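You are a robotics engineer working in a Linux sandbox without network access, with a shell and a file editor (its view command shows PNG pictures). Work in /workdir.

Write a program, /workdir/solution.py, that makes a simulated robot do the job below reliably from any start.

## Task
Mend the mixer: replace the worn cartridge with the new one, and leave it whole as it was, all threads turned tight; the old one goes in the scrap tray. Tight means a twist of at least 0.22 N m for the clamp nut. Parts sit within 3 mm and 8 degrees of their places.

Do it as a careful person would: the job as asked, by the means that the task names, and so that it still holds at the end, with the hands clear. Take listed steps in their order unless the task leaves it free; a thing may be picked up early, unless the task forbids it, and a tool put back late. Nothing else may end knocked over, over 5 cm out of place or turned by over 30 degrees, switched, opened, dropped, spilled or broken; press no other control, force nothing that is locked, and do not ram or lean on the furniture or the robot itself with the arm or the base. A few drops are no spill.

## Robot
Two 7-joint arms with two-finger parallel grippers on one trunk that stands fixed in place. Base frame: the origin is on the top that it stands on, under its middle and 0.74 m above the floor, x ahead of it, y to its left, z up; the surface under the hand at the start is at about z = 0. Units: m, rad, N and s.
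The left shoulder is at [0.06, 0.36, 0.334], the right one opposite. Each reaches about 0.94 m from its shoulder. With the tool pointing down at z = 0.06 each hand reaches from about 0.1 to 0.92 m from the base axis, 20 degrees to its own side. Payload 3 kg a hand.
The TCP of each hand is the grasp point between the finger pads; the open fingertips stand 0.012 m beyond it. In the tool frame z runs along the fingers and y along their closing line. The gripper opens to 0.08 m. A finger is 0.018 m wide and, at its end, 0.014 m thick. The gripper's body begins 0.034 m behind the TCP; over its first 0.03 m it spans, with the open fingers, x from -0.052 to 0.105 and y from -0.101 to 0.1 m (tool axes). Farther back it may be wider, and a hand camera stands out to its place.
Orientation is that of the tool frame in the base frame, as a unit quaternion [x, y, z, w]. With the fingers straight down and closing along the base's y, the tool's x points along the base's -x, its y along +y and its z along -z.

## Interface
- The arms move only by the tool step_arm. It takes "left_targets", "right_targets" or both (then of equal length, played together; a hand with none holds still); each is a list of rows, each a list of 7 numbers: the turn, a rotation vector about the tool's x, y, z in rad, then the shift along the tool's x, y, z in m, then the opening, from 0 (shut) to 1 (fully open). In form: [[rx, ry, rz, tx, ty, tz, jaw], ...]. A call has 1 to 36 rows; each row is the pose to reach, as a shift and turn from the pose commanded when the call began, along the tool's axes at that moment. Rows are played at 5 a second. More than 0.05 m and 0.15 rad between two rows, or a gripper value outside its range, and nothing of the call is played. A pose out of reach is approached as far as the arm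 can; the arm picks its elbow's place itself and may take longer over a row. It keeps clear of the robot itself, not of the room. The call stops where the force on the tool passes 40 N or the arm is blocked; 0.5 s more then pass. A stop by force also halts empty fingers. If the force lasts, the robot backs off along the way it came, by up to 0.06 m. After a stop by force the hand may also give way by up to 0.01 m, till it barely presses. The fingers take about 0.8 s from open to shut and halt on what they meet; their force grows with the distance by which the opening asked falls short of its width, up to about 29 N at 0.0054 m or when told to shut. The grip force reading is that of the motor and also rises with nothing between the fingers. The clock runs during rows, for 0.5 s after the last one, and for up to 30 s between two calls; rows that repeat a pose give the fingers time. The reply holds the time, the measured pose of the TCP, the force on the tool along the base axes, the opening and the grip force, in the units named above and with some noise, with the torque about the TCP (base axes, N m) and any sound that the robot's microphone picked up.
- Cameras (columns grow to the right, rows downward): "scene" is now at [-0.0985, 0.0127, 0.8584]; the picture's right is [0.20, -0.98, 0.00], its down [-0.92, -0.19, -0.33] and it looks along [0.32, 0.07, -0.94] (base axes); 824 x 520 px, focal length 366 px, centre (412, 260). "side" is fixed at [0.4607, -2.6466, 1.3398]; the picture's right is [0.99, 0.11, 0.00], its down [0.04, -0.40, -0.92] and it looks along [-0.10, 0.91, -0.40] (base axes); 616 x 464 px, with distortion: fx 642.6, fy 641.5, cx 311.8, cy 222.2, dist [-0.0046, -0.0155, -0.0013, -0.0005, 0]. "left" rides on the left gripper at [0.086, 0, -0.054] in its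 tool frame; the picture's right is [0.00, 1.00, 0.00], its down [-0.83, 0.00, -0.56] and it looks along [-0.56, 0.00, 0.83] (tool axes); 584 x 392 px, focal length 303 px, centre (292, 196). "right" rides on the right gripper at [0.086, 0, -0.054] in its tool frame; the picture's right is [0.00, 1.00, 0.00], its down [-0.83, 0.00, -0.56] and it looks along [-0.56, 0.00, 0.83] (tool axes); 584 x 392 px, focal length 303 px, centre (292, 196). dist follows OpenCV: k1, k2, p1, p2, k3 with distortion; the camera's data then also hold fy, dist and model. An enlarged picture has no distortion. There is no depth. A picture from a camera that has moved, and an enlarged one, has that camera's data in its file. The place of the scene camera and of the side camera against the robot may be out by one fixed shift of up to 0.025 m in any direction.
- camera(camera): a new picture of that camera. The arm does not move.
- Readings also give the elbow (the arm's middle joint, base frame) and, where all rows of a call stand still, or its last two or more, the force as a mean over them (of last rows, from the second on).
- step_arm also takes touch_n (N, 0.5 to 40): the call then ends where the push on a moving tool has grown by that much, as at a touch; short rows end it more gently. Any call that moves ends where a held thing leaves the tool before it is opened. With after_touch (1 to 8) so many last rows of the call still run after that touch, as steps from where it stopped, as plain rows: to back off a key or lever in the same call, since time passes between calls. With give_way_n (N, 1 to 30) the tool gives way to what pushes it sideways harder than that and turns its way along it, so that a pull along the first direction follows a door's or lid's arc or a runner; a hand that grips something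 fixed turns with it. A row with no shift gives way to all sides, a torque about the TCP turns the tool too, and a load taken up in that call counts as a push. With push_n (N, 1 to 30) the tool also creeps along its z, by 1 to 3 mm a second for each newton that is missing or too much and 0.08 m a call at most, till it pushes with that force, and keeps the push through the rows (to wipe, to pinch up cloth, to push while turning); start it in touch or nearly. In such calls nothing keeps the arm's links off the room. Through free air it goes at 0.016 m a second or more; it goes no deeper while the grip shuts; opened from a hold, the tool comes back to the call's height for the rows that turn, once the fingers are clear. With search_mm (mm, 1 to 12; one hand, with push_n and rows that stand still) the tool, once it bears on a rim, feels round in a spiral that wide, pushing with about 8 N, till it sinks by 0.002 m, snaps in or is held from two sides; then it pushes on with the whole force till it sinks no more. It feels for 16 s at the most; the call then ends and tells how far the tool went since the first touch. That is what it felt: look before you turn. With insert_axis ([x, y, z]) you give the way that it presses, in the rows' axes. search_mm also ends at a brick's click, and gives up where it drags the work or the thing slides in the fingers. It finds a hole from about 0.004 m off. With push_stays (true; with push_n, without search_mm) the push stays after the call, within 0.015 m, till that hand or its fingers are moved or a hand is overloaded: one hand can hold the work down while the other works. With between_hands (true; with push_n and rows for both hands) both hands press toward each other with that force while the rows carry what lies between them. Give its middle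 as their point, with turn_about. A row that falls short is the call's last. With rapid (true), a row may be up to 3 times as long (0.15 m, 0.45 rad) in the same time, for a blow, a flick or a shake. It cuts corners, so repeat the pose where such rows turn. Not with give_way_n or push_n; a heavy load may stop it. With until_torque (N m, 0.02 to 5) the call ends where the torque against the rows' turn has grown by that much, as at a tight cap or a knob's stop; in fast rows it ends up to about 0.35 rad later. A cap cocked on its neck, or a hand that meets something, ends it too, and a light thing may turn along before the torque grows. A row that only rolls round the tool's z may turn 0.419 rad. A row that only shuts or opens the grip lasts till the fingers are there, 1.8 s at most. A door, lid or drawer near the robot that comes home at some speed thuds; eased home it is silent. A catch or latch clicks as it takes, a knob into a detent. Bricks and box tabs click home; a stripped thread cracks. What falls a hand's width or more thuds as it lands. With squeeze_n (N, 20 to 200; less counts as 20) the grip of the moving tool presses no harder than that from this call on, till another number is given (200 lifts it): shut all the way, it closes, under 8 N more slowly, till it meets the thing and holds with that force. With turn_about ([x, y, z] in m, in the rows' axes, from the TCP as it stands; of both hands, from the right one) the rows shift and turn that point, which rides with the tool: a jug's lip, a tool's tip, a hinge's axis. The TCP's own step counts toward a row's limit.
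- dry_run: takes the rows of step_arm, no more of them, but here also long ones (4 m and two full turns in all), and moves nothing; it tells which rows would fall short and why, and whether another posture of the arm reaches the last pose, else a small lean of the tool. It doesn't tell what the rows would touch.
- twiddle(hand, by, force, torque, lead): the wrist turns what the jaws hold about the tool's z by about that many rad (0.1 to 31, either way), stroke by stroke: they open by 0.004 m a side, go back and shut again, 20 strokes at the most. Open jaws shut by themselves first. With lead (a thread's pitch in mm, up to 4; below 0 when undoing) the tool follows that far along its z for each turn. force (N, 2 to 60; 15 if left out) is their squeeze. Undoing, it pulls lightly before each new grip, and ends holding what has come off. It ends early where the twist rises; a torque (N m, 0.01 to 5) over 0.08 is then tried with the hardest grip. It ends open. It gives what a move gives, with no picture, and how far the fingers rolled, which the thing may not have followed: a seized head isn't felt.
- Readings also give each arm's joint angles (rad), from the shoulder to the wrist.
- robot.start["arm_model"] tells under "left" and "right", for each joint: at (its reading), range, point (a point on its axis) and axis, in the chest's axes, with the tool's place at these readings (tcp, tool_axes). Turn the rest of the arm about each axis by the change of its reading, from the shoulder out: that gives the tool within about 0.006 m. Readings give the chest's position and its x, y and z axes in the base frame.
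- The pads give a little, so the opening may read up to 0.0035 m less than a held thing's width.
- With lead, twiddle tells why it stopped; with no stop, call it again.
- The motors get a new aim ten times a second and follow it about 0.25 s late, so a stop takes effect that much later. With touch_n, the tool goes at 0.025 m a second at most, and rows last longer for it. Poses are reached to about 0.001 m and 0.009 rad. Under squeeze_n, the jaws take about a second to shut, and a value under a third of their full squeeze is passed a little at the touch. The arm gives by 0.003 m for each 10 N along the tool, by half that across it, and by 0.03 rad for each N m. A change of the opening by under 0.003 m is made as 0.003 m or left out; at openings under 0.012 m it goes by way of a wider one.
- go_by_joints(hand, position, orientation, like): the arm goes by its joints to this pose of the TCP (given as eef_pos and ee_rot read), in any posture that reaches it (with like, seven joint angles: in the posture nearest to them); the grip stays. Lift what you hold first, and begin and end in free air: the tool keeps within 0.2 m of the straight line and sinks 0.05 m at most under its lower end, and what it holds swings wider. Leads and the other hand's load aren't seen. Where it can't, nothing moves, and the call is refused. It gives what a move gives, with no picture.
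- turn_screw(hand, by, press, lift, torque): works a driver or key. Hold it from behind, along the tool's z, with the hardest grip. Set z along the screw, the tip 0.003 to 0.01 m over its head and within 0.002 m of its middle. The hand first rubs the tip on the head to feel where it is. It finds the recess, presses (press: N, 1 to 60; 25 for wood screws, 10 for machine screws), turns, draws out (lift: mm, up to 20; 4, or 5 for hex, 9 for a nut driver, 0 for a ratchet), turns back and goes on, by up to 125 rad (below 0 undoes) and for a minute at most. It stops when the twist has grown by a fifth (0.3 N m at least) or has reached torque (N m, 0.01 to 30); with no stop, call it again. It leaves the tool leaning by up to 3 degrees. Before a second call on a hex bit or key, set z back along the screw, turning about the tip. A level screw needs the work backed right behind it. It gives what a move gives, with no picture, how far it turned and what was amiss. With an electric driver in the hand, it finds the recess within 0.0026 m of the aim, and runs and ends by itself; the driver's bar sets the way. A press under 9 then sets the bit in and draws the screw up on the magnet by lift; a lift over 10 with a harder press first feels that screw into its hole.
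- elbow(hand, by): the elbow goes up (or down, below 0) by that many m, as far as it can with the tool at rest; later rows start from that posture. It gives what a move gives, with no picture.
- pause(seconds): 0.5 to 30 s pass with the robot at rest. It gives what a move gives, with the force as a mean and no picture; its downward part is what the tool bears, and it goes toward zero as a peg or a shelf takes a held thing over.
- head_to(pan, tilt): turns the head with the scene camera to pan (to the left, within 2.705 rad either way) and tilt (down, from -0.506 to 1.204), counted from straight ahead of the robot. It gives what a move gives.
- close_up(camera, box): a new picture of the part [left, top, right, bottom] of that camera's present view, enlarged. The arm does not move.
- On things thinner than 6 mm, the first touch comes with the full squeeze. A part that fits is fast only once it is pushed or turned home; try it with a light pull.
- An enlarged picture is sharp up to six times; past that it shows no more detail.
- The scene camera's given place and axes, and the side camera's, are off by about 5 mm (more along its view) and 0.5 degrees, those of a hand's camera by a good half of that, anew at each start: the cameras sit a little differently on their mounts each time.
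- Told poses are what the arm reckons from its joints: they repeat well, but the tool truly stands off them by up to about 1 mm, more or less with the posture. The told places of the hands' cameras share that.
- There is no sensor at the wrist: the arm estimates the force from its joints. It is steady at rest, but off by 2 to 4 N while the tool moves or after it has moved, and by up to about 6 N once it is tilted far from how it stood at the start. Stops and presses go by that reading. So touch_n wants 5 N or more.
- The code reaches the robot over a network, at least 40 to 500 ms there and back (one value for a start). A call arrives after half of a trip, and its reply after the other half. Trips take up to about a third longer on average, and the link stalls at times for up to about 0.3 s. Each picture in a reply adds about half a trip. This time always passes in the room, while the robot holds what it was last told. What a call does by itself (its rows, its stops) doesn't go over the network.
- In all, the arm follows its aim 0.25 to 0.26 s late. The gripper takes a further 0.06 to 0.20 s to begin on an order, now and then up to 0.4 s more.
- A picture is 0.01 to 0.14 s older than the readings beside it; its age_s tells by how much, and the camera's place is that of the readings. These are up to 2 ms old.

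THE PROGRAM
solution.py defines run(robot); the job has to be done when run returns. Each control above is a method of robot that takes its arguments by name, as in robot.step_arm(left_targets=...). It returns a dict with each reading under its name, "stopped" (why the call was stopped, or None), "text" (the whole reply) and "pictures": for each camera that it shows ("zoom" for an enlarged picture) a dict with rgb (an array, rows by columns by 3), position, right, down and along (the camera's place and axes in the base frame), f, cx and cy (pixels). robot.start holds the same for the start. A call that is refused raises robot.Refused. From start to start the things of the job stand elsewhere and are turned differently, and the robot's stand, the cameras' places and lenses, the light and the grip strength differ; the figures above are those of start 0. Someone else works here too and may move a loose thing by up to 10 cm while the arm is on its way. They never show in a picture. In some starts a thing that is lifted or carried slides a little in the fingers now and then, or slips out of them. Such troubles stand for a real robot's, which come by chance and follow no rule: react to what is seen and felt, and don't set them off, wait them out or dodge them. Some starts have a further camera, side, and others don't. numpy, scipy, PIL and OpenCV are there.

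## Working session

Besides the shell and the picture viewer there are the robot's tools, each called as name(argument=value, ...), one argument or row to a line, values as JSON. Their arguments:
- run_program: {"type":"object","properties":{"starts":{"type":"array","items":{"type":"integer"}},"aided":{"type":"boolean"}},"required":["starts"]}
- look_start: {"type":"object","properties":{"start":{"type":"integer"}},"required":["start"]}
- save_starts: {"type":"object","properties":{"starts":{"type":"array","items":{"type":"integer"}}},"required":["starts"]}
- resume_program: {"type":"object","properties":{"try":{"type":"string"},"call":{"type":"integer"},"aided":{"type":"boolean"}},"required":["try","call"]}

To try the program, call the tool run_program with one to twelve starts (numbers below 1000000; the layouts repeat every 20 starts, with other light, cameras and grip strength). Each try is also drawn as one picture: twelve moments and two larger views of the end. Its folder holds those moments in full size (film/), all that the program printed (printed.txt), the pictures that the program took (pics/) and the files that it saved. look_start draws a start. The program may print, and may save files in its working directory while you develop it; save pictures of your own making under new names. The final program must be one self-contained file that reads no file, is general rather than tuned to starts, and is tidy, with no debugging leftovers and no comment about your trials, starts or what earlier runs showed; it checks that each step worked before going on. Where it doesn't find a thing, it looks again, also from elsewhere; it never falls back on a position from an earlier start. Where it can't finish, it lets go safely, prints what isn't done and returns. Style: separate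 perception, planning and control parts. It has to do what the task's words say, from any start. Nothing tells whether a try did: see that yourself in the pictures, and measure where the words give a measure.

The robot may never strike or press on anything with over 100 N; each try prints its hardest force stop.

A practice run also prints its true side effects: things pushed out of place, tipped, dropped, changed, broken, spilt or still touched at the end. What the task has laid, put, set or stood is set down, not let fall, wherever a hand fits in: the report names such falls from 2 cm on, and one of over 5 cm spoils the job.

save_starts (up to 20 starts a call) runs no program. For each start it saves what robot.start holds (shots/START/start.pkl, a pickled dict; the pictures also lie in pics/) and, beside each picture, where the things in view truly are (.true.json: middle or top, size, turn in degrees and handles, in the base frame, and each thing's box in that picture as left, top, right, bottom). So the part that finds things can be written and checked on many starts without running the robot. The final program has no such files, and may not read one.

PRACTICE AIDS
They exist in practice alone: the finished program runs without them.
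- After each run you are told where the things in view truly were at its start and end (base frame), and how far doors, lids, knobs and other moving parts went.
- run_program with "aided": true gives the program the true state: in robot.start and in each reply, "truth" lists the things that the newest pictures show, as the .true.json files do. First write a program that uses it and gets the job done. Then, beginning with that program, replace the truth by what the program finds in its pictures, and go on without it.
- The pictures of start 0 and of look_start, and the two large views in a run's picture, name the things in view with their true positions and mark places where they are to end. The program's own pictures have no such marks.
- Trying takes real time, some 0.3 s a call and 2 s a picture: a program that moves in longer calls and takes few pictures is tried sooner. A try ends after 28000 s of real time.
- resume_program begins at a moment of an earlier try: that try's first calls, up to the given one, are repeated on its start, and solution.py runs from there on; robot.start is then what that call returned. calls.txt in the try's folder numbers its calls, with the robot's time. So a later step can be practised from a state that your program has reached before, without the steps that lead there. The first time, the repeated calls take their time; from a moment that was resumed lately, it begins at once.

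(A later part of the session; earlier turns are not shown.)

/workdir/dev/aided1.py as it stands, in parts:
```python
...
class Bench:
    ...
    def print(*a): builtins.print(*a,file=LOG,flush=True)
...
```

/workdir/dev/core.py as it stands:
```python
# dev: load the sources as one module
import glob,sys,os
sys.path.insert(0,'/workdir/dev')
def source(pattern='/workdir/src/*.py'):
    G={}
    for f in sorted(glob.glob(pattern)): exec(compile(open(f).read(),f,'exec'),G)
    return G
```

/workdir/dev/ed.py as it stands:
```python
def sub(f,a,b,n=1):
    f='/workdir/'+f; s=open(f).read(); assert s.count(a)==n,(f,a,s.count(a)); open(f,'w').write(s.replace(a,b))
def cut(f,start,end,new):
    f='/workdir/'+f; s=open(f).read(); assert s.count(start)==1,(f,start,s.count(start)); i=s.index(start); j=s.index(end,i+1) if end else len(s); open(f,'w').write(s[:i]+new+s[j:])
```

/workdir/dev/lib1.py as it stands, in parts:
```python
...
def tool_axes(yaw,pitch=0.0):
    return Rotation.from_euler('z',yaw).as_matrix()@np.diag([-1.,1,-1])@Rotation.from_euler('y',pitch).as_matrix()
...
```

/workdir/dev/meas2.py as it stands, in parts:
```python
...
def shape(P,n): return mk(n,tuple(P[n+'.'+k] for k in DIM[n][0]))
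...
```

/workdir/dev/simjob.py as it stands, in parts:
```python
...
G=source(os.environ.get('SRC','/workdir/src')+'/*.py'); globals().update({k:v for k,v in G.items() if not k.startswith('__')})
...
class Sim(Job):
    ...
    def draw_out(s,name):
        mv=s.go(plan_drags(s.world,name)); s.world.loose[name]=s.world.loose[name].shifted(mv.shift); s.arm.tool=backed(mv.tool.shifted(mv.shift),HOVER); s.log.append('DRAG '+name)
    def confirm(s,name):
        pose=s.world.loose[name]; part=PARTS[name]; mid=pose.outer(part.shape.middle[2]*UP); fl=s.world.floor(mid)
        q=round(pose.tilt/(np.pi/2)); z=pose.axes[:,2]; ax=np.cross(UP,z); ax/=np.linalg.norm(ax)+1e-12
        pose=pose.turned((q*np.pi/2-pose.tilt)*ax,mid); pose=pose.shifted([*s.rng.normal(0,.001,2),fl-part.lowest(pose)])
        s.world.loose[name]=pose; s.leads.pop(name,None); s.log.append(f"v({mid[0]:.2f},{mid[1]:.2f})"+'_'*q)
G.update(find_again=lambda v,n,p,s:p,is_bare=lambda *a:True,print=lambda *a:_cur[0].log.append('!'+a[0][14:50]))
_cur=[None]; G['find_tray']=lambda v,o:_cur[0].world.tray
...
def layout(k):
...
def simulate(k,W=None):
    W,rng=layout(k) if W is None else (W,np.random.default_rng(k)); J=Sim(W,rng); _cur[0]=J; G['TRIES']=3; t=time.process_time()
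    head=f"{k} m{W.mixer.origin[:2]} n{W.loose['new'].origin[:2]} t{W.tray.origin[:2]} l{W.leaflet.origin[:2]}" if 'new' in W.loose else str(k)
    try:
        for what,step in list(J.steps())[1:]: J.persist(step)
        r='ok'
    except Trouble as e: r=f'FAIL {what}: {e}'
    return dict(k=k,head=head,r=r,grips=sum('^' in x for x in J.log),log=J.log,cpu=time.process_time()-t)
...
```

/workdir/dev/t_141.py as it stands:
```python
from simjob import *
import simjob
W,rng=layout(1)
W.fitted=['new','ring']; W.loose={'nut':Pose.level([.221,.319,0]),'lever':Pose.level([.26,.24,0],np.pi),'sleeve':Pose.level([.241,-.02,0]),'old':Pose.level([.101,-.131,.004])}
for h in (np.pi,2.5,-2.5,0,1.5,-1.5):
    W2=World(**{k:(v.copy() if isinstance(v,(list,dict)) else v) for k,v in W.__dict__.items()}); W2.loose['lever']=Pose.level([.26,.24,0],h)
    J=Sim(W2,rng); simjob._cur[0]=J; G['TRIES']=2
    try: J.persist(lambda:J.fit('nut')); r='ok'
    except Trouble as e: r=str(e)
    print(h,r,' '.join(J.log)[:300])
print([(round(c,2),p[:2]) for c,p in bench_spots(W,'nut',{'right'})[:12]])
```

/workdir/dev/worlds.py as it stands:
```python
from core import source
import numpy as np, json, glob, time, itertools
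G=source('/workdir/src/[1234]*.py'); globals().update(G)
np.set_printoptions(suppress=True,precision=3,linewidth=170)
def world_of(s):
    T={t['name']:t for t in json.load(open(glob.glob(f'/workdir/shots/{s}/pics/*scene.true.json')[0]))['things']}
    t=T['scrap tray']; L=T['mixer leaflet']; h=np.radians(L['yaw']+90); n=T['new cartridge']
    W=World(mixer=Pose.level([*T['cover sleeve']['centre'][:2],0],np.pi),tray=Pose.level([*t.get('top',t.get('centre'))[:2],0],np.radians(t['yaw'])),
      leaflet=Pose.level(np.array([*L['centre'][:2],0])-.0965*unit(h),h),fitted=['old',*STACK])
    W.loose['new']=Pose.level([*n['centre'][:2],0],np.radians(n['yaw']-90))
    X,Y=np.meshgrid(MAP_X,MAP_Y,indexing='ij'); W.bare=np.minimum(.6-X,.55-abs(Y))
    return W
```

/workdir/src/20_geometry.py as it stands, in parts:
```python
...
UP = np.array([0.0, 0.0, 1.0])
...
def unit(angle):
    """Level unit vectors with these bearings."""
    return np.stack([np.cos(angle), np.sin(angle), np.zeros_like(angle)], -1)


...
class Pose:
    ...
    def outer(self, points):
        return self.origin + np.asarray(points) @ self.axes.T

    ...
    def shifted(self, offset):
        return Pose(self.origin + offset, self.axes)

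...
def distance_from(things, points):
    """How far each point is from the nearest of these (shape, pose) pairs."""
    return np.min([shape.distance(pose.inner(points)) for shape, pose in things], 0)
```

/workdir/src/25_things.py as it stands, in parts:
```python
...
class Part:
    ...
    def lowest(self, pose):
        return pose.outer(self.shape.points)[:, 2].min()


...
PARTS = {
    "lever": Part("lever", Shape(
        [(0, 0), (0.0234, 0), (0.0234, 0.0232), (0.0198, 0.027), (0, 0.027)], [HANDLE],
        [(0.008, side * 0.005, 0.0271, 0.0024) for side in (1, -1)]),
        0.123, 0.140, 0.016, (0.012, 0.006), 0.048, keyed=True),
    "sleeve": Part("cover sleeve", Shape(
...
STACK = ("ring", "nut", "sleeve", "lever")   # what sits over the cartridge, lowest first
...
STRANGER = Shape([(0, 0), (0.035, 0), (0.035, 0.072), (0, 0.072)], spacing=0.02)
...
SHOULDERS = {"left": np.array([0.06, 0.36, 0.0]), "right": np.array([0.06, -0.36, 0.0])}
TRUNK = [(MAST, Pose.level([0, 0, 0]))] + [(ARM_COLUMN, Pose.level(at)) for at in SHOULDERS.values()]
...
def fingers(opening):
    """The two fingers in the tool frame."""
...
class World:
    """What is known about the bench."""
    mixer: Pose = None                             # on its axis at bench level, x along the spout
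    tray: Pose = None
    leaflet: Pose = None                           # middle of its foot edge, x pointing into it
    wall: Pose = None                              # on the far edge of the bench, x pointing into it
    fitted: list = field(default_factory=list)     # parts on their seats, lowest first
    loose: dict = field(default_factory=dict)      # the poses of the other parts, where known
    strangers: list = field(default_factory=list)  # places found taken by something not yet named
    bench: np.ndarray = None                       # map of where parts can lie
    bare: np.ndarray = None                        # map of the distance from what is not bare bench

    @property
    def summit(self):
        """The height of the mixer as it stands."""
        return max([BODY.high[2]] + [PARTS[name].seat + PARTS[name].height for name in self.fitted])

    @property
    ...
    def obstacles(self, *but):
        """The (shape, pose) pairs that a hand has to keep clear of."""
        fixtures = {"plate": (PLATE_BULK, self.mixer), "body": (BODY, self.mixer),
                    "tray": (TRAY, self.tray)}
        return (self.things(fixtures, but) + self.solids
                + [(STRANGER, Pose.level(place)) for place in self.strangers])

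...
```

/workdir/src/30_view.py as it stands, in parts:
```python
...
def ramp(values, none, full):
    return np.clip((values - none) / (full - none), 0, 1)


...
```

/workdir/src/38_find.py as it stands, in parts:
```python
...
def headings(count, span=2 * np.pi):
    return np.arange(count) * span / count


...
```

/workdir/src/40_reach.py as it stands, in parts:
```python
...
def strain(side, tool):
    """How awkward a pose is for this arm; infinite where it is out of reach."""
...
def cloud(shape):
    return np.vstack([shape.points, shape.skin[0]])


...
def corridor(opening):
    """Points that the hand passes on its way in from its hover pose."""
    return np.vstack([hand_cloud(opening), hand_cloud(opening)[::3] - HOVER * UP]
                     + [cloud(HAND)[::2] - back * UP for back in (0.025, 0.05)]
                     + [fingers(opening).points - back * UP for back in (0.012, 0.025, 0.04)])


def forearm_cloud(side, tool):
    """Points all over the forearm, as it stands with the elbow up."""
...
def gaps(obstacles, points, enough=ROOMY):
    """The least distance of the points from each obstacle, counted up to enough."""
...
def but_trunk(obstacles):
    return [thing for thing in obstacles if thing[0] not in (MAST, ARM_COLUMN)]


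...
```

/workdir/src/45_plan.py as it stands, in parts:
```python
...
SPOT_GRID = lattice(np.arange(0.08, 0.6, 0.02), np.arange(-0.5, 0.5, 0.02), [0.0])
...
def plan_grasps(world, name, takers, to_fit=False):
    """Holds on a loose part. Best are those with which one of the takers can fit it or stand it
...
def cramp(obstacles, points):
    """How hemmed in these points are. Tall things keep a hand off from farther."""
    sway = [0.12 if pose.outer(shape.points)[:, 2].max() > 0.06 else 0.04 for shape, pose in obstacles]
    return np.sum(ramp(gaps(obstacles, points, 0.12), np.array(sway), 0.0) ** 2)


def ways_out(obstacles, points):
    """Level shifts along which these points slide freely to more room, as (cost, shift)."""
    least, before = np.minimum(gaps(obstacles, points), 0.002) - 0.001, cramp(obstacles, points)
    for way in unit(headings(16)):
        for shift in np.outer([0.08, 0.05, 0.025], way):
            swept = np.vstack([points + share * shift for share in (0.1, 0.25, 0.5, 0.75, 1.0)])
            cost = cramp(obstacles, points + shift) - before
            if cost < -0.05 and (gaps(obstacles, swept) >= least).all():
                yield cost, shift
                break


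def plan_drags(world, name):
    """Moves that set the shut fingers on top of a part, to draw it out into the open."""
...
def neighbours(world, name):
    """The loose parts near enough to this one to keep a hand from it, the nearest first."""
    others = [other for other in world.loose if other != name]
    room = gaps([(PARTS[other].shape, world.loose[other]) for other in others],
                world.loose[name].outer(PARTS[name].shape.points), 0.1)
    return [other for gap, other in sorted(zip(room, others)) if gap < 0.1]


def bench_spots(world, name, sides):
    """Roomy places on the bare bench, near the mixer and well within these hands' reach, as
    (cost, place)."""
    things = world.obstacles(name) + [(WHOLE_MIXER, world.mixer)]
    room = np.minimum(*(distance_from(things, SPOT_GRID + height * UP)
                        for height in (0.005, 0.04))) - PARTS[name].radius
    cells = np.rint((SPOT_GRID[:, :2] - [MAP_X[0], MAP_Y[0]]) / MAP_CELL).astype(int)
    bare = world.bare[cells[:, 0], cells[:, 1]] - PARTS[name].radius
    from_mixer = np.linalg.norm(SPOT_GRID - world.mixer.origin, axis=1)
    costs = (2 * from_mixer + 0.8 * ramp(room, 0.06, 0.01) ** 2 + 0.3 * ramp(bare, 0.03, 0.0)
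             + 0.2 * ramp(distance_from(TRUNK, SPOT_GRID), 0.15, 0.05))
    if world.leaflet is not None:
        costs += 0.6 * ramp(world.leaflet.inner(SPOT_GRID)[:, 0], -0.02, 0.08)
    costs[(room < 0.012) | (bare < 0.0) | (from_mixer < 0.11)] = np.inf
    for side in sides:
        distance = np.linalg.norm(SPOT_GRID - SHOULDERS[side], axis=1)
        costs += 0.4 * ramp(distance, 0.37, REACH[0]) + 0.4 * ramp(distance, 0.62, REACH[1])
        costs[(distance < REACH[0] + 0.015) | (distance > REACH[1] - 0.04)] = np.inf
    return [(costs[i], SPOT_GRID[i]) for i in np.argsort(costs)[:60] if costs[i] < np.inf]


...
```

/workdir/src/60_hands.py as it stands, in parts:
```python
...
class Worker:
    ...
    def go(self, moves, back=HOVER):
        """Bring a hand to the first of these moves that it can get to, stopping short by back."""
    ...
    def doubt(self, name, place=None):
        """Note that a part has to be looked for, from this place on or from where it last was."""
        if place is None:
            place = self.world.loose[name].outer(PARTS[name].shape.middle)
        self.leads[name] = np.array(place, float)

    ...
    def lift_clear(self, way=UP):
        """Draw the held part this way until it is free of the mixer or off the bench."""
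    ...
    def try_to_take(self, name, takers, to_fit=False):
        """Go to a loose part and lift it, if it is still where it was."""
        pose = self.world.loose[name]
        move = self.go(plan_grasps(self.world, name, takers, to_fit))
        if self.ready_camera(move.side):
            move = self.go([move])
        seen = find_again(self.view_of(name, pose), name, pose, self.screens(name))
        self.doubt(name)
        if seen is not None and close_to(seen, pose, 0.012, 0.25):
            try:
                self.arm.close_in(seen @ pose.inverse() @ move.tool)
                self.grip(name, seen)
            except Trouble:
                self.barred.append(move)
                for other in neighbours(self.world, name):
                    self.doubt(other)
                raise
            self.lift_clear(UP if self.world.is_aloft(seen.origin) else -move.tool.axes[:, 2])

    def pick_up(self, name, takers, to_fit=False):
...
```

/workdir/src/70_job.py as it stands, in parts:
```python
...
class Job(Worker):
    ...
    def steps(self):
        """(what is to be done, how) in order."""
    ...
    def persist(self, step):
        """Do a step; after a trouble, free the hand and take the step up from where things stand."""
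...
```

```bash
cd /workdir/dev; grep -n "def ramp" -A4 ../src/*.py; grep -n "def distance_from" -A6 ../src/*.py; cat > t_tmp.py <<'EOF'
from ed import *
sub('src/25_things.py',"""    bench: np.ndarray = None  ""","""    emptied: list = field(default_factory=list)    # places that a loose part has been taken from
    bench: np.ndarray = None  """)
sub('src/45_plan.py','''    """Roomy places on the bare bench, near the mixer and well within these hands' reach, as
    (cost, place)."""
''','''    """Roomy places on the bare bench, near the mixer and well within these hands' reach, as
    (cost, place). A part that has to be set down again is better tried at a fresh place."""
''')
sub('src/45_plan.py','''    from_mixer = np.linalg.norm(SPOT_GRID - world.mixer.origin, axis=1)
    costs = (2 * from_mixer + 0.8 * ramp(room, 0.06, 0.01) ** 2 + 0.3 * ramp(bare, 0.03, 0.0)
             + 0.2 * ramp(distance_from(TRUNK, SPOT_GRID), 0.15, 0.05))
''','''    wrist_room = distance_from(world.solids, SPOT_GRID + 0.25 * UP)
    from_mixer = np.linalg.norm(SPOT_GRID - world.mixer.origin, axis=1)
    costs = (2 * from_mixer + 0.8 * ramp(room, 0.06, 0.01) ** 2 + 0.3 * ramp(bare, 0.03, 0.0)
             + 0.2 * ramp(distance_from(TRUNK, SPOT_GRID), 0.15, 0.05)
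             + 2 * ramp(wrist_room, 0.065, 0.045))
    for place in world.emptied:
        costs += 0.3 * ramp(np.linalg.norm(SPOT_GRID - place, axis=1), 0.06, 0.02)
''')
sub('src/60_hands.py','''                raise
            self.lift_clear(UP if''','''                raise
            self.world.emptied.append(seen.origin * [1, 1, 0])
            self.lift_clear(UP if''')
sub('dev/simjob.py',"is_bare=lambda *a:True","is_bare=lambda *a:_cur[0].rng.random()>float(os.environ.get('REFUSE',0))")
EOF
python3 t_tmp.py; export OMP_NUM_THREADS=1 OPENBLAS_NUM_THREADS=1; time python3 t_141.py
```

```text
../src/30_view.py:14:def ramp(values, none, full):
../src/30_view.py-15-    return np.clip((values - none) / (full - none), 0, 1)
../src/30_view.py-16-
../src/30_view.py-17-
../src/30_view.py-18-class View:
../src/20_geometry.py:220:def distance_from(things, points):
../src/20_geometry.py-221-    """How far each point is from the nearest of these (shape, pose) pairs."""
../src/20_geometry.py-222-    return np.min([shape.distance(pose.inner(points)) for shape, pose in things], 0)
3.141592653589793 ok r^nut/12 v(0.26,0.32) r^nut
2.5 ok r^nut/-20 v(0.42,-0.24) r^nut/8 v(0.38,-0.18) r^nut
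-2.5 ok r^nut/8 v(0.38,-0.18) r^nut
0 ok r^nut/8 v(0.38,-0.18) r^nut
1.5 ok r^nut/8 v(0.38,-0.18) r^nut
-1.5 ok r^nut/8 v(0.38,-0.18) r^nut
[(np.float64(0.96), array([0.08, 0.16])), (np.float64(0.99), array([0.28, 0.32])), (np.float64(1.04), array([0.26, 0.32])), (np.float64(1.25), array([ 0.12, -0.02])), (np.float64(1.31), array([0.28, 0.3 ])), (np.float64(1.34), array([ 0.4, -0.2])), (np.float64(1.37), array([ 0.42, -0.2 ])), (np.float64(1.39), array([ 0.4 , -0.22])), (np.float64(1.39), array([ 0.38, -0.2 ])), (np.float64(1.4), array([ 0.38, -0.18])), (np.float64(1.4), array([ 0.42, -0.22])), (np.float64(1.41), array([0.26, 0.3 ]))]
real	0m26.587s
user	0m26.322s
sys	0m0.180s
```

```bash
cd /workdir/dev; export OMP_NUM_THREADS=1 OPENBLAS_NUM_THREADS=1; (REFUSE=0.3 G=12 W=500 python3 simjob.py 'range(60)' > sim_real.txt 2>&1; REFUSE=0.15 G=13 W=500 python3 simjob.py 'range(1000,1080)' > sim_rand.txt 2>&1) & sleep 560; cat sim_real.txt; cat sim_rand.txt
```

```text
19 m[0.282 0.   ] n[ 0.156 -0.13 ] t[ 0.334 -0.216] l[ 0.468 -0.002] ok 13 r^lever v(0.28,0.16) r^sleeve v(0.40,-0.02) r^nut v(0.42,-0.12) r^ring v(0.32,0.24) r^old v(0.38,0.06) l^old v(0.33,-0.22) r^new/-28 v(0.22,0.24) r^new r^ring r^nut r^sleeve r^lever/16 v(0.24,0.16) r^lever
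20 m[0.282 0.001] n[0.148 0.134] t[ 0.169 -0.142] l[ 0.45  -0.069] FAIL fit the pressure ring: no hand gets at the pressure ring 8 r^lever v(0.36,-0.14) r^sleeve v(0.38,0.12) r^nut v(0.38,0.22) r^ring v(0.40,-0.04) r^old v(0.14,0.00) l^old v(0.17,-0.14) r^new r^lever v(0.12,0.08) !no hand gets at the pressure ring !no hand gets at the pressure ring
25 m[0.282 0.1  ] n[0.125 0.049] t[ 0.276 -0.2  ] l[0.52  0.142] ok 13 r^lever v(0.28,-0.06) r^sleeve v(0.40,-0.08) r^nut v(0.28,0.24) r^ring v(0.12,0.14) r^old v(0.50,-0.08) l^old v(0.28,-0.20) r^new r^ring r^nut r^sleeve/20 v(0.54,-0.18) r^sleeve r^lever/16 v(0.52,-0.24) r^lever
33 m[0.282 0.15 ] n[0.333 0.293] t[ 0.337 -0.12 ] l[0.459 0.243] FAIL fit the lever: no hand gets at the lever 9 r^lever v(0.14,0.08) r^sleeve v(0.36,0.00) r^nut v(0.24,0.28) r^ring v(0.40,0.22) r^old v(0.34,-0.12) r^new r^ring r^nut r^sleeve DRAG lever !no hand gets at the lever !no hand gets at the lever
41 m[0.181 0.1  ] n[ 0.173 -0.031] t[ 0.103 -0.135] l[0.312 0.117] ok 15 r^lever v(0.26,0.24) r^sleeve v(0.38,-0.20) r^nut v(0.22,-0.08) r^ring v(0.44,-0.28) r^old v(0.24,-0.02) l^old v(0.10,-0.13) r^new r^ring r^nut r^sleeve r^lever/12 v(0.22,0.24) r^lever/8 v(0.22,0.24) r^lever/8 v(0.22,0.24) r^lever/8 v(0.26,0.22) r^lever
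60 ok 58 grips [20 28  7  2  0  1] cpu 9
1046 m[0.182 0.1  ] n[0.175 0.257] t[ 0.181 -0.159] l[ 0.315 -0.015] ok 17 r^lever v(0.28,0.22) r^sleeve v(0.22,-0.04) r^nut v(0.28,0.32) r^ring v(0.14,-0.02) r^old v(0.28,0.04) l^old v(0.18,-0.16) r^new/16 v(0.30,0.14) r^new v(0.08,0.16) r^new v(0.34,0.26) r^new/12 v(0.30,0.14) r^new v(0.08,0.16) r^new v(0.24,0.26) !there is no hold on the new cartridg r^new r^ring r^nut r^sleeve r^lever
1053 m[0.282 0.05 ] n[ 0.165 -0.124] t[ 0.297 -0.156] l[0.413 0.108] FAIL fit the pressure ring: no hand gets at the pressure ring 10 r^lever v(0.28,0.20) r^sleeve v(0.12,0.14) r^nut v(0.44,-0.18) r^ring v(0.38,-0.06) r^old v(0.40,-0.12) l^old v(0.30,-0.16) r^new/-24 v(0.34,0.18) r^new r^old v(0.42,-0.28) r^nut v(0.28,0.30) !no hand gets at the pressure ring !no hand gets at the pressure ring
```

```bash
cd /workdir/dev; pkill -f simjob.py; sleep 1; pkill -f simjob.py; cat sim_rand.txt | cut -c1-420 | tail -n +3; cat > t_tmp.py <<'EOF'
from ed import *
sub('dev/simjob.py',"        mv=s.go(plan_drags(s.world,name));","        s.doubt(name); mv=s.go(plan_drags(s.world,name));")
sub('dev/simjob.py',"G['TRIES']=3; t=time.process_time()","G['TRIES']=4; t=time.process_time(); J.doubt('new')")
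sub('dev/simjob.py',"s.world.loose[name]=pose; s.leads.pop(name,None); s.log","s.world.loose[name]=pose; (q==0 and name!='new') and s.leads.pop(name,None); s.log")
EOF
python3 t_tmp.py; export OMP_NUM_THREADS=1 OPENBLAS_NUM_THREADS=1; (REFUSE=0.3 G=12 W=500 python3 simjob.py 'range(100)' > sim_real.txt 2>&1; REFUSE=0.15 G=13 W=500 python3 simjob.py 'range(1000,1100)' > sim_rand.txt 2>&1) & sleep 570; cat sim_real.txt
```

```text
80 ok 79 grips [25 41 10  3  0  0  0  1] cpu 7
100 ok 100 grips [35 60  5] cpu 8
```

```bash
cd /workdir/dev; cat > simdrop.py <<'EOF'
# dev: planner-only jobs in which a part ends at a random place (moved, or fallen) before it is taken
from simjob import *
import simjob
def clear(W,name,pose,margin=.001):
    pts=pose.outer(cloud(PARTS[name].shape)); pts[:,2]=np.maximum(pts[:,2],.003)
    obs=[o for o in W.obstacles(name) if o[0] is not STRANGER]
    return gaps(obs,pts,.01).min()>margin and pts[:,0].min()>.0 and abs(pts[:,1]).max()<.5
class Drop(Sim):
    def pick_up(s,name,takers,to_fit=False):
        W=s.world
        if name==s.victim and to_fit:
            s.victim=None; rng=s.rng; part=PARTS[name]
            for _ in range(500):
                if s.kind=='move':
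                    pose=W.loose[name].shifted(rng.uniform(.03,.1)*unit(rng.uniform(-np.pi,np.pi)))
                    if not clear(W,name,pose,.008): continue
                else:
                    share=rng.choice([0,1,rng.random()]); at=(share*W.mixer.origin+(1-share)*W.loose[name].origin)*[1,1,0]+[*rng.normal(0,.06,2),0]
                    q=rng.choice([1,1,1,0] if name=='new' else [0,2,1] if name!='ring' else [0,0,0,1])
                    R=Rotation.from_euler('ZX',[rng.uniform(-np.pi,np.pi),q*np.pi/2]).as_matrix()
                    if name=='lever' and q==2: R=Rotation.from_euler('ZXY',[rng.uniform(-np.pi,np.pi),np.pi,.12]).as_matrix()
                    pose=Pose(at,R); pose=pose.shifted((at-pose.outer(part.shape.middle[2]*UP))*[1,1,0]); pose=pose.shifted(-part.lowest(pose)*UP)
                    if not clear(W,name,pose): continue
                W.loose[name]=pose; s.doubt(name); mid=pose.outer(part.shape.middle[2]*UP)
                s.log=[f"{s.kind}:{name}@({mid[0]:.3f},{mid[1]:.3f})t{np.degrees(pose.tilt):.0f}"]; s.n0=0
                s.state=pickle.dumps({k:(dict((n,(p.origin,p.axes)) for n,p in v.items()) if k=='loose' else (v.origin,v.axes) if isinstance(v,Pose) else v) for k,v in W.__dict__.items()})
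                break
        return super().pick_up(name,takers,to_fit)
def sim(k):
    W,rng=layout(k%1000); rng=np.random.default_rng(k); J=Drop(W,rng); simjob._cur[0]=J; G['TRIES']=4; J.doubt('new'); t=time.process_time()
    J.victim=victim=str(rng.choice(['new',*STACK])); J.kind=os.environ.get('KIND','drop')
    try:
        for what,step in list(J.steps())[1:]:
            J.persist(step)
            if victim in W.fitted and J.victim is None: break
        r='ok'
    except Trouble as e: r=f'FAIL {e}'
    n=sum('^' in x or 'DRAG' in x for x in J.log)
    if r!='ok' or n>5: os.makedirs('simfail',exist_ok=True); open(f'simfail/{J.kind}{k}.pkl','wb').write(getattr(J,'state',b''))
    return dict(k=k,head=f"{k} m{W.mixer.origin[:2]} t{W.tray.origin[:2]} l{W.leaflet.origin[:2]}",r=r,n=n,log=J.log,cpu=time.process_time()-t)
if __name__=='__main__':
    from multiprocessing import Pool
    out=[]
    for o in Pool(2).imap_unordered(sim,list(eval(sys.argv[1]))):
        out.append(o)
        if o['r']!='ok' or o['n']>int(os.environ.get('G',6)): print(o['head'],o['r'],o['n'],' '.join(o['log'])[:int(os.environ.get('W',300))],flush=True)
    print(len(out),'ok',sum(o['r']=='ok' for o in out),'acts',np.bincount([o['n'] for o in out]),'cpu',round(np.mean([o['cpu'] for o in out])))
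EOF
sleep 240; cat sim_rand.txt | cut -c1-520
```

```text
1046 m[0.182 0.1  ] n[0.175 0.257] t[ 0.181 -0.159] l[ 0.315 -0.015] ok 20 r^lever v(0.28,0.22) r^sleeve v(0.22,-0.04) r^nut v(0.28,0.32) r^ring v(0.14,-0.02) r^old v(0.28,0.04) l^old v(0.18,-0.16) r^new/16 v(0.30,0.14) r^new v(0.08,0.16) r^new v(0.34,0.26) r^new/12 v(0.28,0.04) r^new v(0.30,0.14) r^new v(0.28,-0.02) !there is no hold on the new cartridg r^new v(0.28,0.04) r^new v(0.08,0.16) r^new v(0.24,0.26) r^new r^ring r^nut r^sleeve r^lever
1091 m[0.182 0.   ] n[ 0.146 -0.122] t[ 0.239 -0.28 ] l[0.304 0.065] ok 15 r^lever v(0.22,0.16) r^sleeve v(0.22,0.24) r^nut v(0.42,-0.24) r^ring v(0.26,-0.10) r^old v(0.26,0.10) l^old v(0.24,-0.28) r^new/-28 v(0.08,0.14) r^new v(0.08,0.14) r^new v(0.26,0.10) r^new v(0.08,0.10) r^new r^ring r^nut r^sleeve r^lever
100 ok 100 grips [33 49 16  0  0  1  0  0  0  0  1] cpu 6
```

```bash
cd /workdir/dev; pgrep -f simjob.py | wc -l; export OMP_NUM_THREADS=1 OPENBLAS_NUM_THREADS=1; (KIND=move G=5 python3 simdrop.py 'range(100)' > sim_move.txt 2>&1; KIND=drop G=7 python3 simdrop.py 'range(100,300)' > sim_drop.txt 2>&1) & sleep 570; cat sim_move.txt sim_drop.txt
```

```text
0
100 ok 100 acts [ 0 84 16] cpu 6
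105 m[0.282 0.101] t[ 0.283 -0.201] l[0.515 0.148] FAIL no hand gets at the pressure ring 0 drop:ring@(0.189,0.101)t90 !no hand gets at the pressure ring !no hand gets at the pressure ring !no hand gets at the pressure ring
120 m[0.282 0.   ] t[ 0.166 -0.138] l[ 0.452 -0.057] FAIL no hand gets at the pressure ring 0 drop:ring@(0.205,-0.001)t90 !no hand gets at the pressure ring !no hand gets at the pressure ring !no hand gets at the pressure ring
126 m[0.282 0.1  ] t[ 0.255 -0.098] l[0.511 0.091] FAIL no hand gets at the pressure ring 0 drop:ring@(0.187,0.148)t0 !no hand gets at the pressure ring !no hand gets at the pressure ring !no hand gets at the pressure ring
```

```bash
cd /workdir/dev; sleep 500; cat sim_drop.txt | cut -c1-260
```

```text
105 m[0.282 0.101] t[ 0.283 -0.201] l[0.515 0.148] FAIL no hand gets at the pressure ring 0 drop:ring@(0.189,0.101)t90 !no hand gets at the pressure ring !no hand gets at the pressure ring !no hand gets at the pressure ring
120 m[0.282 0.   ] t[ 0.166 -0.138] l[ 0.452 -0.057] FAIL no hand gets at the pressure ring 0 drop:ring@(0.205,-0.001)t90 !no hand gets at the pressure ring !no hand gets at the pressure ring !no hand gets at the pressure ring
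126 m[0.282 0.1  ] t[ 0.255 -0.098] l[0.511 0.091] FAIL no hand gets at the pressure ring 0 drop:ring@(0.187,0.148)t0 !no hand gets at the pressure ring !no hand gets at the pressure ring !no hand gets at the pressure ring
161 m[0.183 0.101] t[ 0.1   -0.135] l[0.312 0.13 ] ok 8 drop:lever@(0.286,0.241)t173 r^lever/-170 v(0.22,0.24)__ r^lever/-164 v(0.44,-0.20)_ r^lever/-122 v(0.22,0.24)_ r^lever/-106 v(0.26,0.28)_ r^lever/-102 v(0.26,0.22)_ r^lever/-90 v(0.28,0.18)_ !there is no
172 m[0.282 0.1  ] t[ 0.19  -0.112] l[0.434 0.068] FAIL no hand gets at the pressure ring 0 drop:ring@(0.059,0.044)t0 !no hand gets at the pressure ring !no hand gets at the pressure ring !no hand gets at the pressure ring
213 m[0.282 0.15 ] t[ 0.338 -0.115] l[0.465 0.248] ok 11 drop:new@(0.328,0.373)t90 r^new/110 v(0.26,0.30)_ r^new/90 v(0.38,0.20)_ r^new/90 v(0.40,0.24)_ r^new/90 v(0.40,0.18)_ r^new/94 v(0.24,0.28)_ r^new/94 v(0.40,0.18)_ !there is no hold on the new cartridg 
227 m[0.183 0.   ] t[ 0.164 -0.245] l[0.412 0.006] FAIL no hand gets at the clamp nut 0 drop:nut@(0.060,0.054)t180 !no hand gets at the clamp nut !no hand gets at the clamp nut !no hand gets at the clamp nut
```

```bash
cd /workdir/dev; sleep 100; tail -n +8 sim_drop.txt | cut -c1-260; cat > t_case.py <<'EOF'
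from simjob import *
import simjob
def load(f):
    d=pickle.load(open(f'simfail/{f}.pkl','rb'))
    return World(**{k:({n:Pose(*p) for n,p in v.items()} if k=='loose' else Pose(*v) if isinstance(v,tuple) else v) for k,v in d.items()})
if __name__=='__main__':
  for f,name in (a.split(':') for a in sys.argv[1:]):
    W=load(f); W.strangers.clear(); print(f,W.fitted,{n:p.origin for n,p in W.loose.items()})
    pose=W.loose[name]; obs=W.obstacles(name); pts=pose.outer(cloud(PARTS[name].shape)[::3])+.002*UP
    print(' ways',[(round(c,2),s[:2]) for c,s in ways_out(obs,pts)], 'cramp',cramp(obs,pts))
    print(' grasps',len(list(islice(plan_grasps(W,name,['right'],True),50))),'drags',len(list(islice(plan_drags(W,name),50))),'neigh',neighbours(W,name))
    for o in neighbours(W,name): print('  ',o,len(list(islice(plan_grasps(W,o,['right']),50))))
EOF
python3 t_case.py drop126:ring drop105:ring drop120:ring drop172:ring drop227:nut
```

```text
261 m[0.181 0.101] t[ 0.099 -0.131] l[0.325 0.119] ok 10 drop:nut@(0.127,0.225)t180 r^lever v(0.42,-0.28) DRAG nut r^nut/-152 v(0.24,0.28)__ r^nut/-152 v(0.54,-0.20)_ r^nut/-122 v(0.22,0.24)_ r^nut/-90 v(0.28,0.30)_ r^nut/-86 v(0.28,0.20)_ r^nut/-86 v(0.28,0.2
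271 m[0.282 0.099] t[ 0.229 -0.115] l[0.424 0.187] FAIL there is no hold on the lever with which to fit it 24 drop:lever@(0.118,0.140)t173 r^lever/-151 v(0.36,-0.08)_ r^lever/-146 v(0.34,-0.18)_ r^lever/-122 v(0.22,0.24)_ r^lever/-106 v(0.08,0.10)_ r^lever/-10
281 m[0.182 0.1  ] t[ 0.107 -0.127] l[0.315 0.117] FAIL no hand gets at the clamp nut 0 drop:nut@(0.089,0.072)t180 !no hand gets at the clamp nut !no hand gets at the clamp nut !no hand gets at the clamp nut
drop126 ['new'] {'lever': array([0.419, 0.042, 0.   ]), 'sleeve': array([0.419, 0.141, 0.   ]), 'nut': array([ 0.4 , -0.06,  0.  ]), 'ring': array([0.187, 0.148, 0.   ]), 'old': array([ 0.255, -0.099,  0.004])}
 ways [(np.float64(-0.71), array([0.031, 0.074])), (np.float64(-0.65), array([0.  , 0.08])), (np.float64(-0.53), array([-0.031,  0.074])), (np.float64(-0.53), array([-0.057,  0.057])), (np.float64(-0.64), array([-0.074,  0.031])), (np.float64(-0.72), array([-0.08,  0.  ])), (np.float64(-0.63), array([-0.074, -0.031])), (np.float64(-0.53), array([-0.057, -0.057])), (np.float64(-0.47), array([-0.031, -0.074]))] cramp 0.8405615056357848
 grasps 0 drags 0 neigh []
drop105 ['new'] {'lever': array([0.422, 0.04 , 0.   ]), 'sleeve': array([0.421, 0.14 , 0.   ]), 'nut': array([ 0.282, -0.059,  0.   ]), 'ring': array([0.193, 0.098, 0.018]), 'old': array([ 0.282, -0.202,  0.004])}
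 ways [(np.float64(-0.8), array([0.  , 0.08])), (np.float64(-0.97), array([-0.031,  0.074])), (np.float64(-1.01), array([-0.057,  0.057])), (np.float64(-1.03), array([-0.074,  0.031])), (np.float64(-0.94), array([-0.08,  0.  ])), (np.float64(-0.81), array([-0.074, -0.031])), (np.float64(-0.8), array([-0.057, -0.057])), (np.float64(-0.9), array([-0.031, -0.074])), (np.float64(-0.54), array([-0.  , -0.08]))] cramp 1.2339126883016647
 grasps 0 drags 0 neigh []
drop120 ['new'] {'lever': array([0.28 , 0.159, 0.   ]), 'sleeve': array([ 0.359, -0.14 ,  0.   ]), 'nut': array([0.379, 0.14 , 0.   ]), 'ring': array([ 0.2  , -0.002,  0.018]), 'old': array([ 0.166, -0.136,  0.004])}
 ways [(np.float64(-0.61), array([0.  , 0.08])), (np.float64(-1.36), array([-0.031,  0.074])), (np.float64(-1.32), array([-0.057,  0.057])), (np.float64(-1.27), array([-0.074,  0.031])), (np.float64(-1.23), array([-0.08,  0.  ])), (np.float64(-0.8), array([-0.074, -0.031])), (np.float64(-0.6), array([-0.035, -0.035])), (np.float64(-0.33), array([-0.019, -0.046]))] cramp 1.7064105975569897
 grasps 0 drags 0 neigh []
drop172 ['new'] {'lever': array([ 0.341, -0.041,  0.   ]), 'sleeve': array([0.279, 0.24 , 0.   ]), 'nut': array([0.381, 0.22 , 0.   ]), 'ring': array([0.059, 0.044, 0.   ]), 'old': array([ 0.188, -0.113,  0.004])}
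 ways [(np.float64(-0.57), array([0.08, 0.  ])), (np.float64(-0.57), array([0.074, 0.031])), (np.float64(-0.66), array([0.057, 0.057])), (np.float64(-0.74), array([0.031, 0.074])), (np.float64(-0.74), array([0.  , 0.08])), (np.float64(-0.6), array([-0.031,  0.074])), (np.float64(-0.38), array([-0.057,  0.057])), (np.float64(-0.25), array([ 0.031, -0.074])), (np.float64(-0.48), array([ 0.057, -0.057])), (np.float64(-0.59), array([ 0.074, -0.031]))] cramp 0.9183018341881454
 grasps 0 drags 0 neigh []
drop227 ['new', 'ring'] {'lever': array([ 0.319, -0.038,  0.   ]), 'sleeve': array([0.321, 0.081, 0.   ]), 'nut': array([0.06 , 0.054, 0.022]), 'old': array([ 0.165, -0.244,  0.004])}
 ways [(np.float64(-0.72), array([0.057, 0.057])), (np.float64(-1.19), array([0.031, 0.074])), (np.float64(-1.15), array([0.  , 0.08])), (np.float64(-1.05), array([-0.031,  0.074])), (np.float64(-0.84), array([-0.057,  0.057]))] cramp 1.3324960921056905
 grasps 0 drags 0 neigh []
```

```bash
cd /workdir/dev; tail -n 2 sim_drop.txt | cut -c1-700; cat > t_case2.py <<'EOF'
from t_case import *
W=load('drop126'); W.strangers.clear(); name='ring'; pose=W.loose[name]; obs=W.obstacles(name)
nm={id(v):k for k,v in G.items() if isinstance(v,Shape)}; nm.update({id(p.shape):k for k,p in PARTS.items()})
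for pitch in (0,-.25,-.45,.4,.8):
  for yaw in headings(16):
    axes=tool_axes(yaw,pitch); tips=fingers(0.0).points@axes.T
    tool=Pose(pose.origin+.01*UP-tips[tips[:,2]<tips[:,2].min()+.001].mean(0),axes)
    st=[s for s in SHOULDERS if strain(s,tool)<np.inf]
    if not st: continue
    g=gaps(obs,tool.outer(corridor(0.0))); g2=gaps(but_trunk(obs),forearm_cloud(st[-1],tool)); low=tool.outer(corridor(0.0))[:,2].min()
    print(pitch,round(np.degrees(yaw)),st,round(low,3),[(nm[id(o[0])],round(x,3)) for o,x in zip(obs,g) if x<.004],[('F',nm[id(o[0])],round(x,3)) for o,x in zip(but_trunk(obs),g2) if x<.004])
EOF
python3 t_case2.py | sed 's/np.float64//g' | head -60
```

```text
281 m[0.182 0.1  ] t[ 0.107 -0.127] l[0.315 0.117] FAIL no hand gets at the clamp nut 0 drop:nut@(0.089,0.072)t180 !no hand gets at the clamp nut !no hand gets at the clamp nut !no hand gets at the clamp nut
200 ok 193 acts [ 6 58 49 50 17  9  5  2  1  0  1  1  0  0  0  0  0  0  0  0  0  0  0  0  1] cpu 9
0 0 ['right'] 0.01 [('BODY', (0.001))] []
0 22 ['right'] 0.01 [('BODY', (-0.003))] []
0 45 ['right'] 0.01 [('new', (-0.012)), ('BODY', (-0.015))] []
0 68 ['right'] 0.01 [('new', (-0.012)), ('BODY', (-0.019))] []
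0 90 ['right'] 0.01 [('new', (-0.001)), ('BODY', (-0.006))] []
0 112 ['right'] 0.01 [('BODY', (-0.002))] []
0 135 ['right'] 0.01 [('new', (0.001)), ('BODY', (-0.008))] []
0 158 ['right'] 0.01 [('new', (-0.01)), ('BODY', (-0.026))] []
0 180 ['right'] 0.01 [('BODY', (0.001))] []
0 338 ['right'] 0.01 [('BODY', (-0.001))] []
-0.25 0 ['right'] 0.01 [('BODY', (-0.004))] []
-0.25 22 ['right'] 0.01 [('BODY', (-0.003))] []
-0.25 45 ['right'] 0.01 [('new', (-0.004)), ('BODY', (-0.01))] []
-0.25 68 ['right'] 0.01 [('new', (-0.012)), ('BODY', (-0.022))] []
-0.25 90 ['right'] 0.01 [('new', (-0.012)), ('BODY', (-0.014))] []
-0.25 112 ['right'] 0.01 [('BODY', (-0.004))] []
-0.25 135 ['right'] 0.01 [('new', (0.001)), ('BODY', (-0.008))] []
-0.25 158 ['right'] 0.01 [('new', (-0.01)), ('BODY', (-0.02))] []
-0.25 180 ['right'] 0.01 [('BODY', (-0.003))] []
-0.25 338 ['right'] 0.01 [('BODY', (-0.002)), ('ARM_COLUMN', (-0.017))] []
-0.45 0 ['right'] 0.009 [('BODY', (-0.004))] []
-0.45 22 ['right'] 0.009 [('BODY', (-0.002))] []
-0.45 45 ['right'] 0.009 [('BODY', (-0.003))] []
-0.45 68 ['right'] 0.009 [('new', (-0.014)), ('BODY', (-0.022))] []
-0.45 90 ['right'] 0.009 [('new', (-0.011)), ('BODY', (-0.023))] []
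-0.45 112 ['right'] 0.009 [('new', (-0.002)), ('PLATE_BULK', (-0.001)), ('BODY', (-0.005))] []
-0.45 135 ['right'] 0.009 [('new', (0.001)), ('PLATE_BULK', (-0.001)), ('BODY', (-0.008))] []
-0.45 158 ['right'] 0.009 [('new', (-0.01)), ('PLATE_BULK', (-0.001)), ('BODY', (-0.019))] []
-0.45 180 ['right'] 0.009 [('new', (-0.009)), ('PLATE_BULK', (-0.001)), ('BODY', (-0.003))] []
0.4 0 ['right'] 0.01 [('new', (-0.004)), ('BODY', (-0.005))] []
0.4 22 ['right'] 0.01 [('new', (-0.001)), ('BODY', (-0.007))] []
0.4 45 ['right'] 0.01 [('new', (-0.011)), ('BODY', (-0.024))] []
0.4 68 ['right'] 0.01 [('new', (-0.011)), ('BODY', (-0.022))] []
0.4 90 ['right'] 0.01 [('ARM_COLUMN', (-0.046))] []
0.4 112 ['right'] 0.01 [('BODY', (0.003)), ('ARM_COLUMN', (-0.061))] []
0.4 135 ['right'] 0.01 [('BODY', (0.003)), ('ARM_COLUMN', (-0.063))] []
0.4 158 ['right'] 0.01 [('new', (0.001)), ('BODY', (-0.003)), ('ARM_COLUMN', (-0.039))] []
0.4 180 ['right'] 0.01 [('BODY', (-0.004))] []
0.4 270 ['left'] 0.01 [('new', (-0.009)), ('BODY', (-0.02))] []
0.4 292 ['left'] 0.01 [('new', (0.0)), ('BODY', (-0.004))] []
0.4 315 ['left'] 0.01 [('new', (-0.002)), ('BODY', (-0.003))] []
0.4 338 ['left', 'right'] 0.01 [('new', (0.002)), ('BODY', (-0.005))] []
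0.8 0 ['left', 'right'] 0.01 [('new', (-0.014)), ('BODY', (-0.013))] [('F', 'new', (-0.003))]
0.8 22 ['left', 'right'] 0.01 [('new', (-0.005)), ('BODY', (-0.022))] []
0.8 45 ['right'] 0.01 [('new', (-0.012)), ('BODY', (-0.023))] []
0.8 68 ['right'] 0.01 [('BODY', (-0.006)), ('ARM_COLUMN', (-0.001))] []
0.8 90 ['right'] 0.01 [('ARM_COLUMN', (-0.063))] []
0.8 112 ['right'] 0.01 [('ARM_COLUMN', (-0.074))] []
0.8 135 ['right'] 0.01 [('ARM_COLUMN', (-0.08))] []
0.8 158 ['right'] 0.01 [('ARM_COLUMN', (-0.039))] []
0.8 202 ['right'] 0.01 [('BODY', (-0.005)), ('MAST', (-0.039))] []
0.8 225 ['left'] 0.01 [('BODY', (-0.003)), ('MAST', (-0.036))] []
0.8 247 ['left'] 0.01 [('new', (-0.004)), ('BODY', (-0.018)), ('MAST', (-0.003))] []
0.8 270 ['left'] 0.01 [('new', (-0.008)), ('BODY', (-0.021))] []
0.8 292 ['left'] 0.01 [('new', (-0.007)), ('BODY', (-0.021))] []
0.8 315 ['left', 'right'] 0.01 [('new', (-0.012)), ('BODY', (-0.022))] []
0.8 338 ['left', 'right'] 0.01 [('new', (-0.013)), ('BODY', (-0.019))] []
```

```bash
cd /workdir/dev; export OMP_NUM_THREADS=1 OPENBLAS_NUM_THREADS=1; cat > t_tmp.py <<'EOF'
from ed import *
sub('src/45_plan.py',"""                yield cost, shift
                break
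""","""                yield cost, shift
""")
EOF
python3 t_tmp.py; time python3 t_case.py drop126:ring drop105:ring drop120:ring drop172:ring drop227:nut drop281:nut | grep grasps; G=0 W=1500 python3 simdrop.py '[271,213]'
```

```text
 grasps 0 drags 6 neigh []
 grasps 0 drags 0 neigh []
 grasps 0 drags 0 neigh []
 grasps 0 drags 0 neigh []
 grasps 0 drags 0 neigh []
 grasps 0 drags 0 neigh []
213 m[0.282 0.15 ] t[ 0.338 -0.115] l[0.465 0.248] ok 11 drop:new@(0.328,0.373)t90 r^new/110 v(0.26,0.30)_ r^new/90 v(0.38,0.20)_ r^new/90 v(0.40,0.24)_ r^new/90 v(0.40,0.18)_ r^new/94 v(0.24,0.28)_ r^new/94 v(0.40,0.18)_ !there is no hold on the new cartridg r^new/94 v(0.40,0.16)_ r^new/98 v(0.40,0.26)_ r^new/90 v(0.26,0.32)_ r^new/-70 v(0.44,-0.04) r^new
271 m[0.282 0.099] t[ 0.229 -0.115] l[0.424 0.187] FAIL there is no hold on the lever with which to fit it 24 drop:lever@(0.118,0.140)t173 r^lever/-151 v(0.36,-0.08)_ r^lever/-146 v(0.34,-0.18)_ r^lever/-122 v(0.22,0.24)_ r^lever/-106 v(0.08,0.10)_ r^lever/-106 v(0.14,0.18)_ r^lever/-102 v(0.12,0.06)_ !there is no hold on the lever with w r^lever/-102 v(0.14,0.18)_ r^lever/-106 v(0.10,0.16)_ r^lever/-106 v(0.22,0.24)_ r^lever/-106 v(0.08,0.10)_ r^lever/-106 v(0.42,-0.12)_ r^lever/-106 v(0.36,0.24)_ !there is no hold on the lever with w r^lever/-106 v(0.32,-0.04)_ r^lever/-106 v(0.26,0.32)_ r^lever/-106 v(0.16,-0.02)_ r^lever/-106 v(0.08,0.16)_ r^lever/-122 v(0.40,-0.18)_ r^lever/-106 v(0.36,-0.14)_ !there is no hold on the lever with w r^lever/-106 v(0.14,0.00)_ r^lever/-106 v(0.22,0.24)_ r^lever/-106 v(0.08,0.10)_ r^lever/-106 v(0.38,0.28)_ r^lever/-106 v(0.28,-0.02)_ r^lever/-102 v(0.30,0.22)_
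2 ok 1 acts [0 0 0 0 0 0 0 0 0 0 0 1 0 0 0 0 0 0 0 0 0 0 0 0 1] cpu 25
real	1m2.406s
user	1m1.638s
sys	0m0.183s
```

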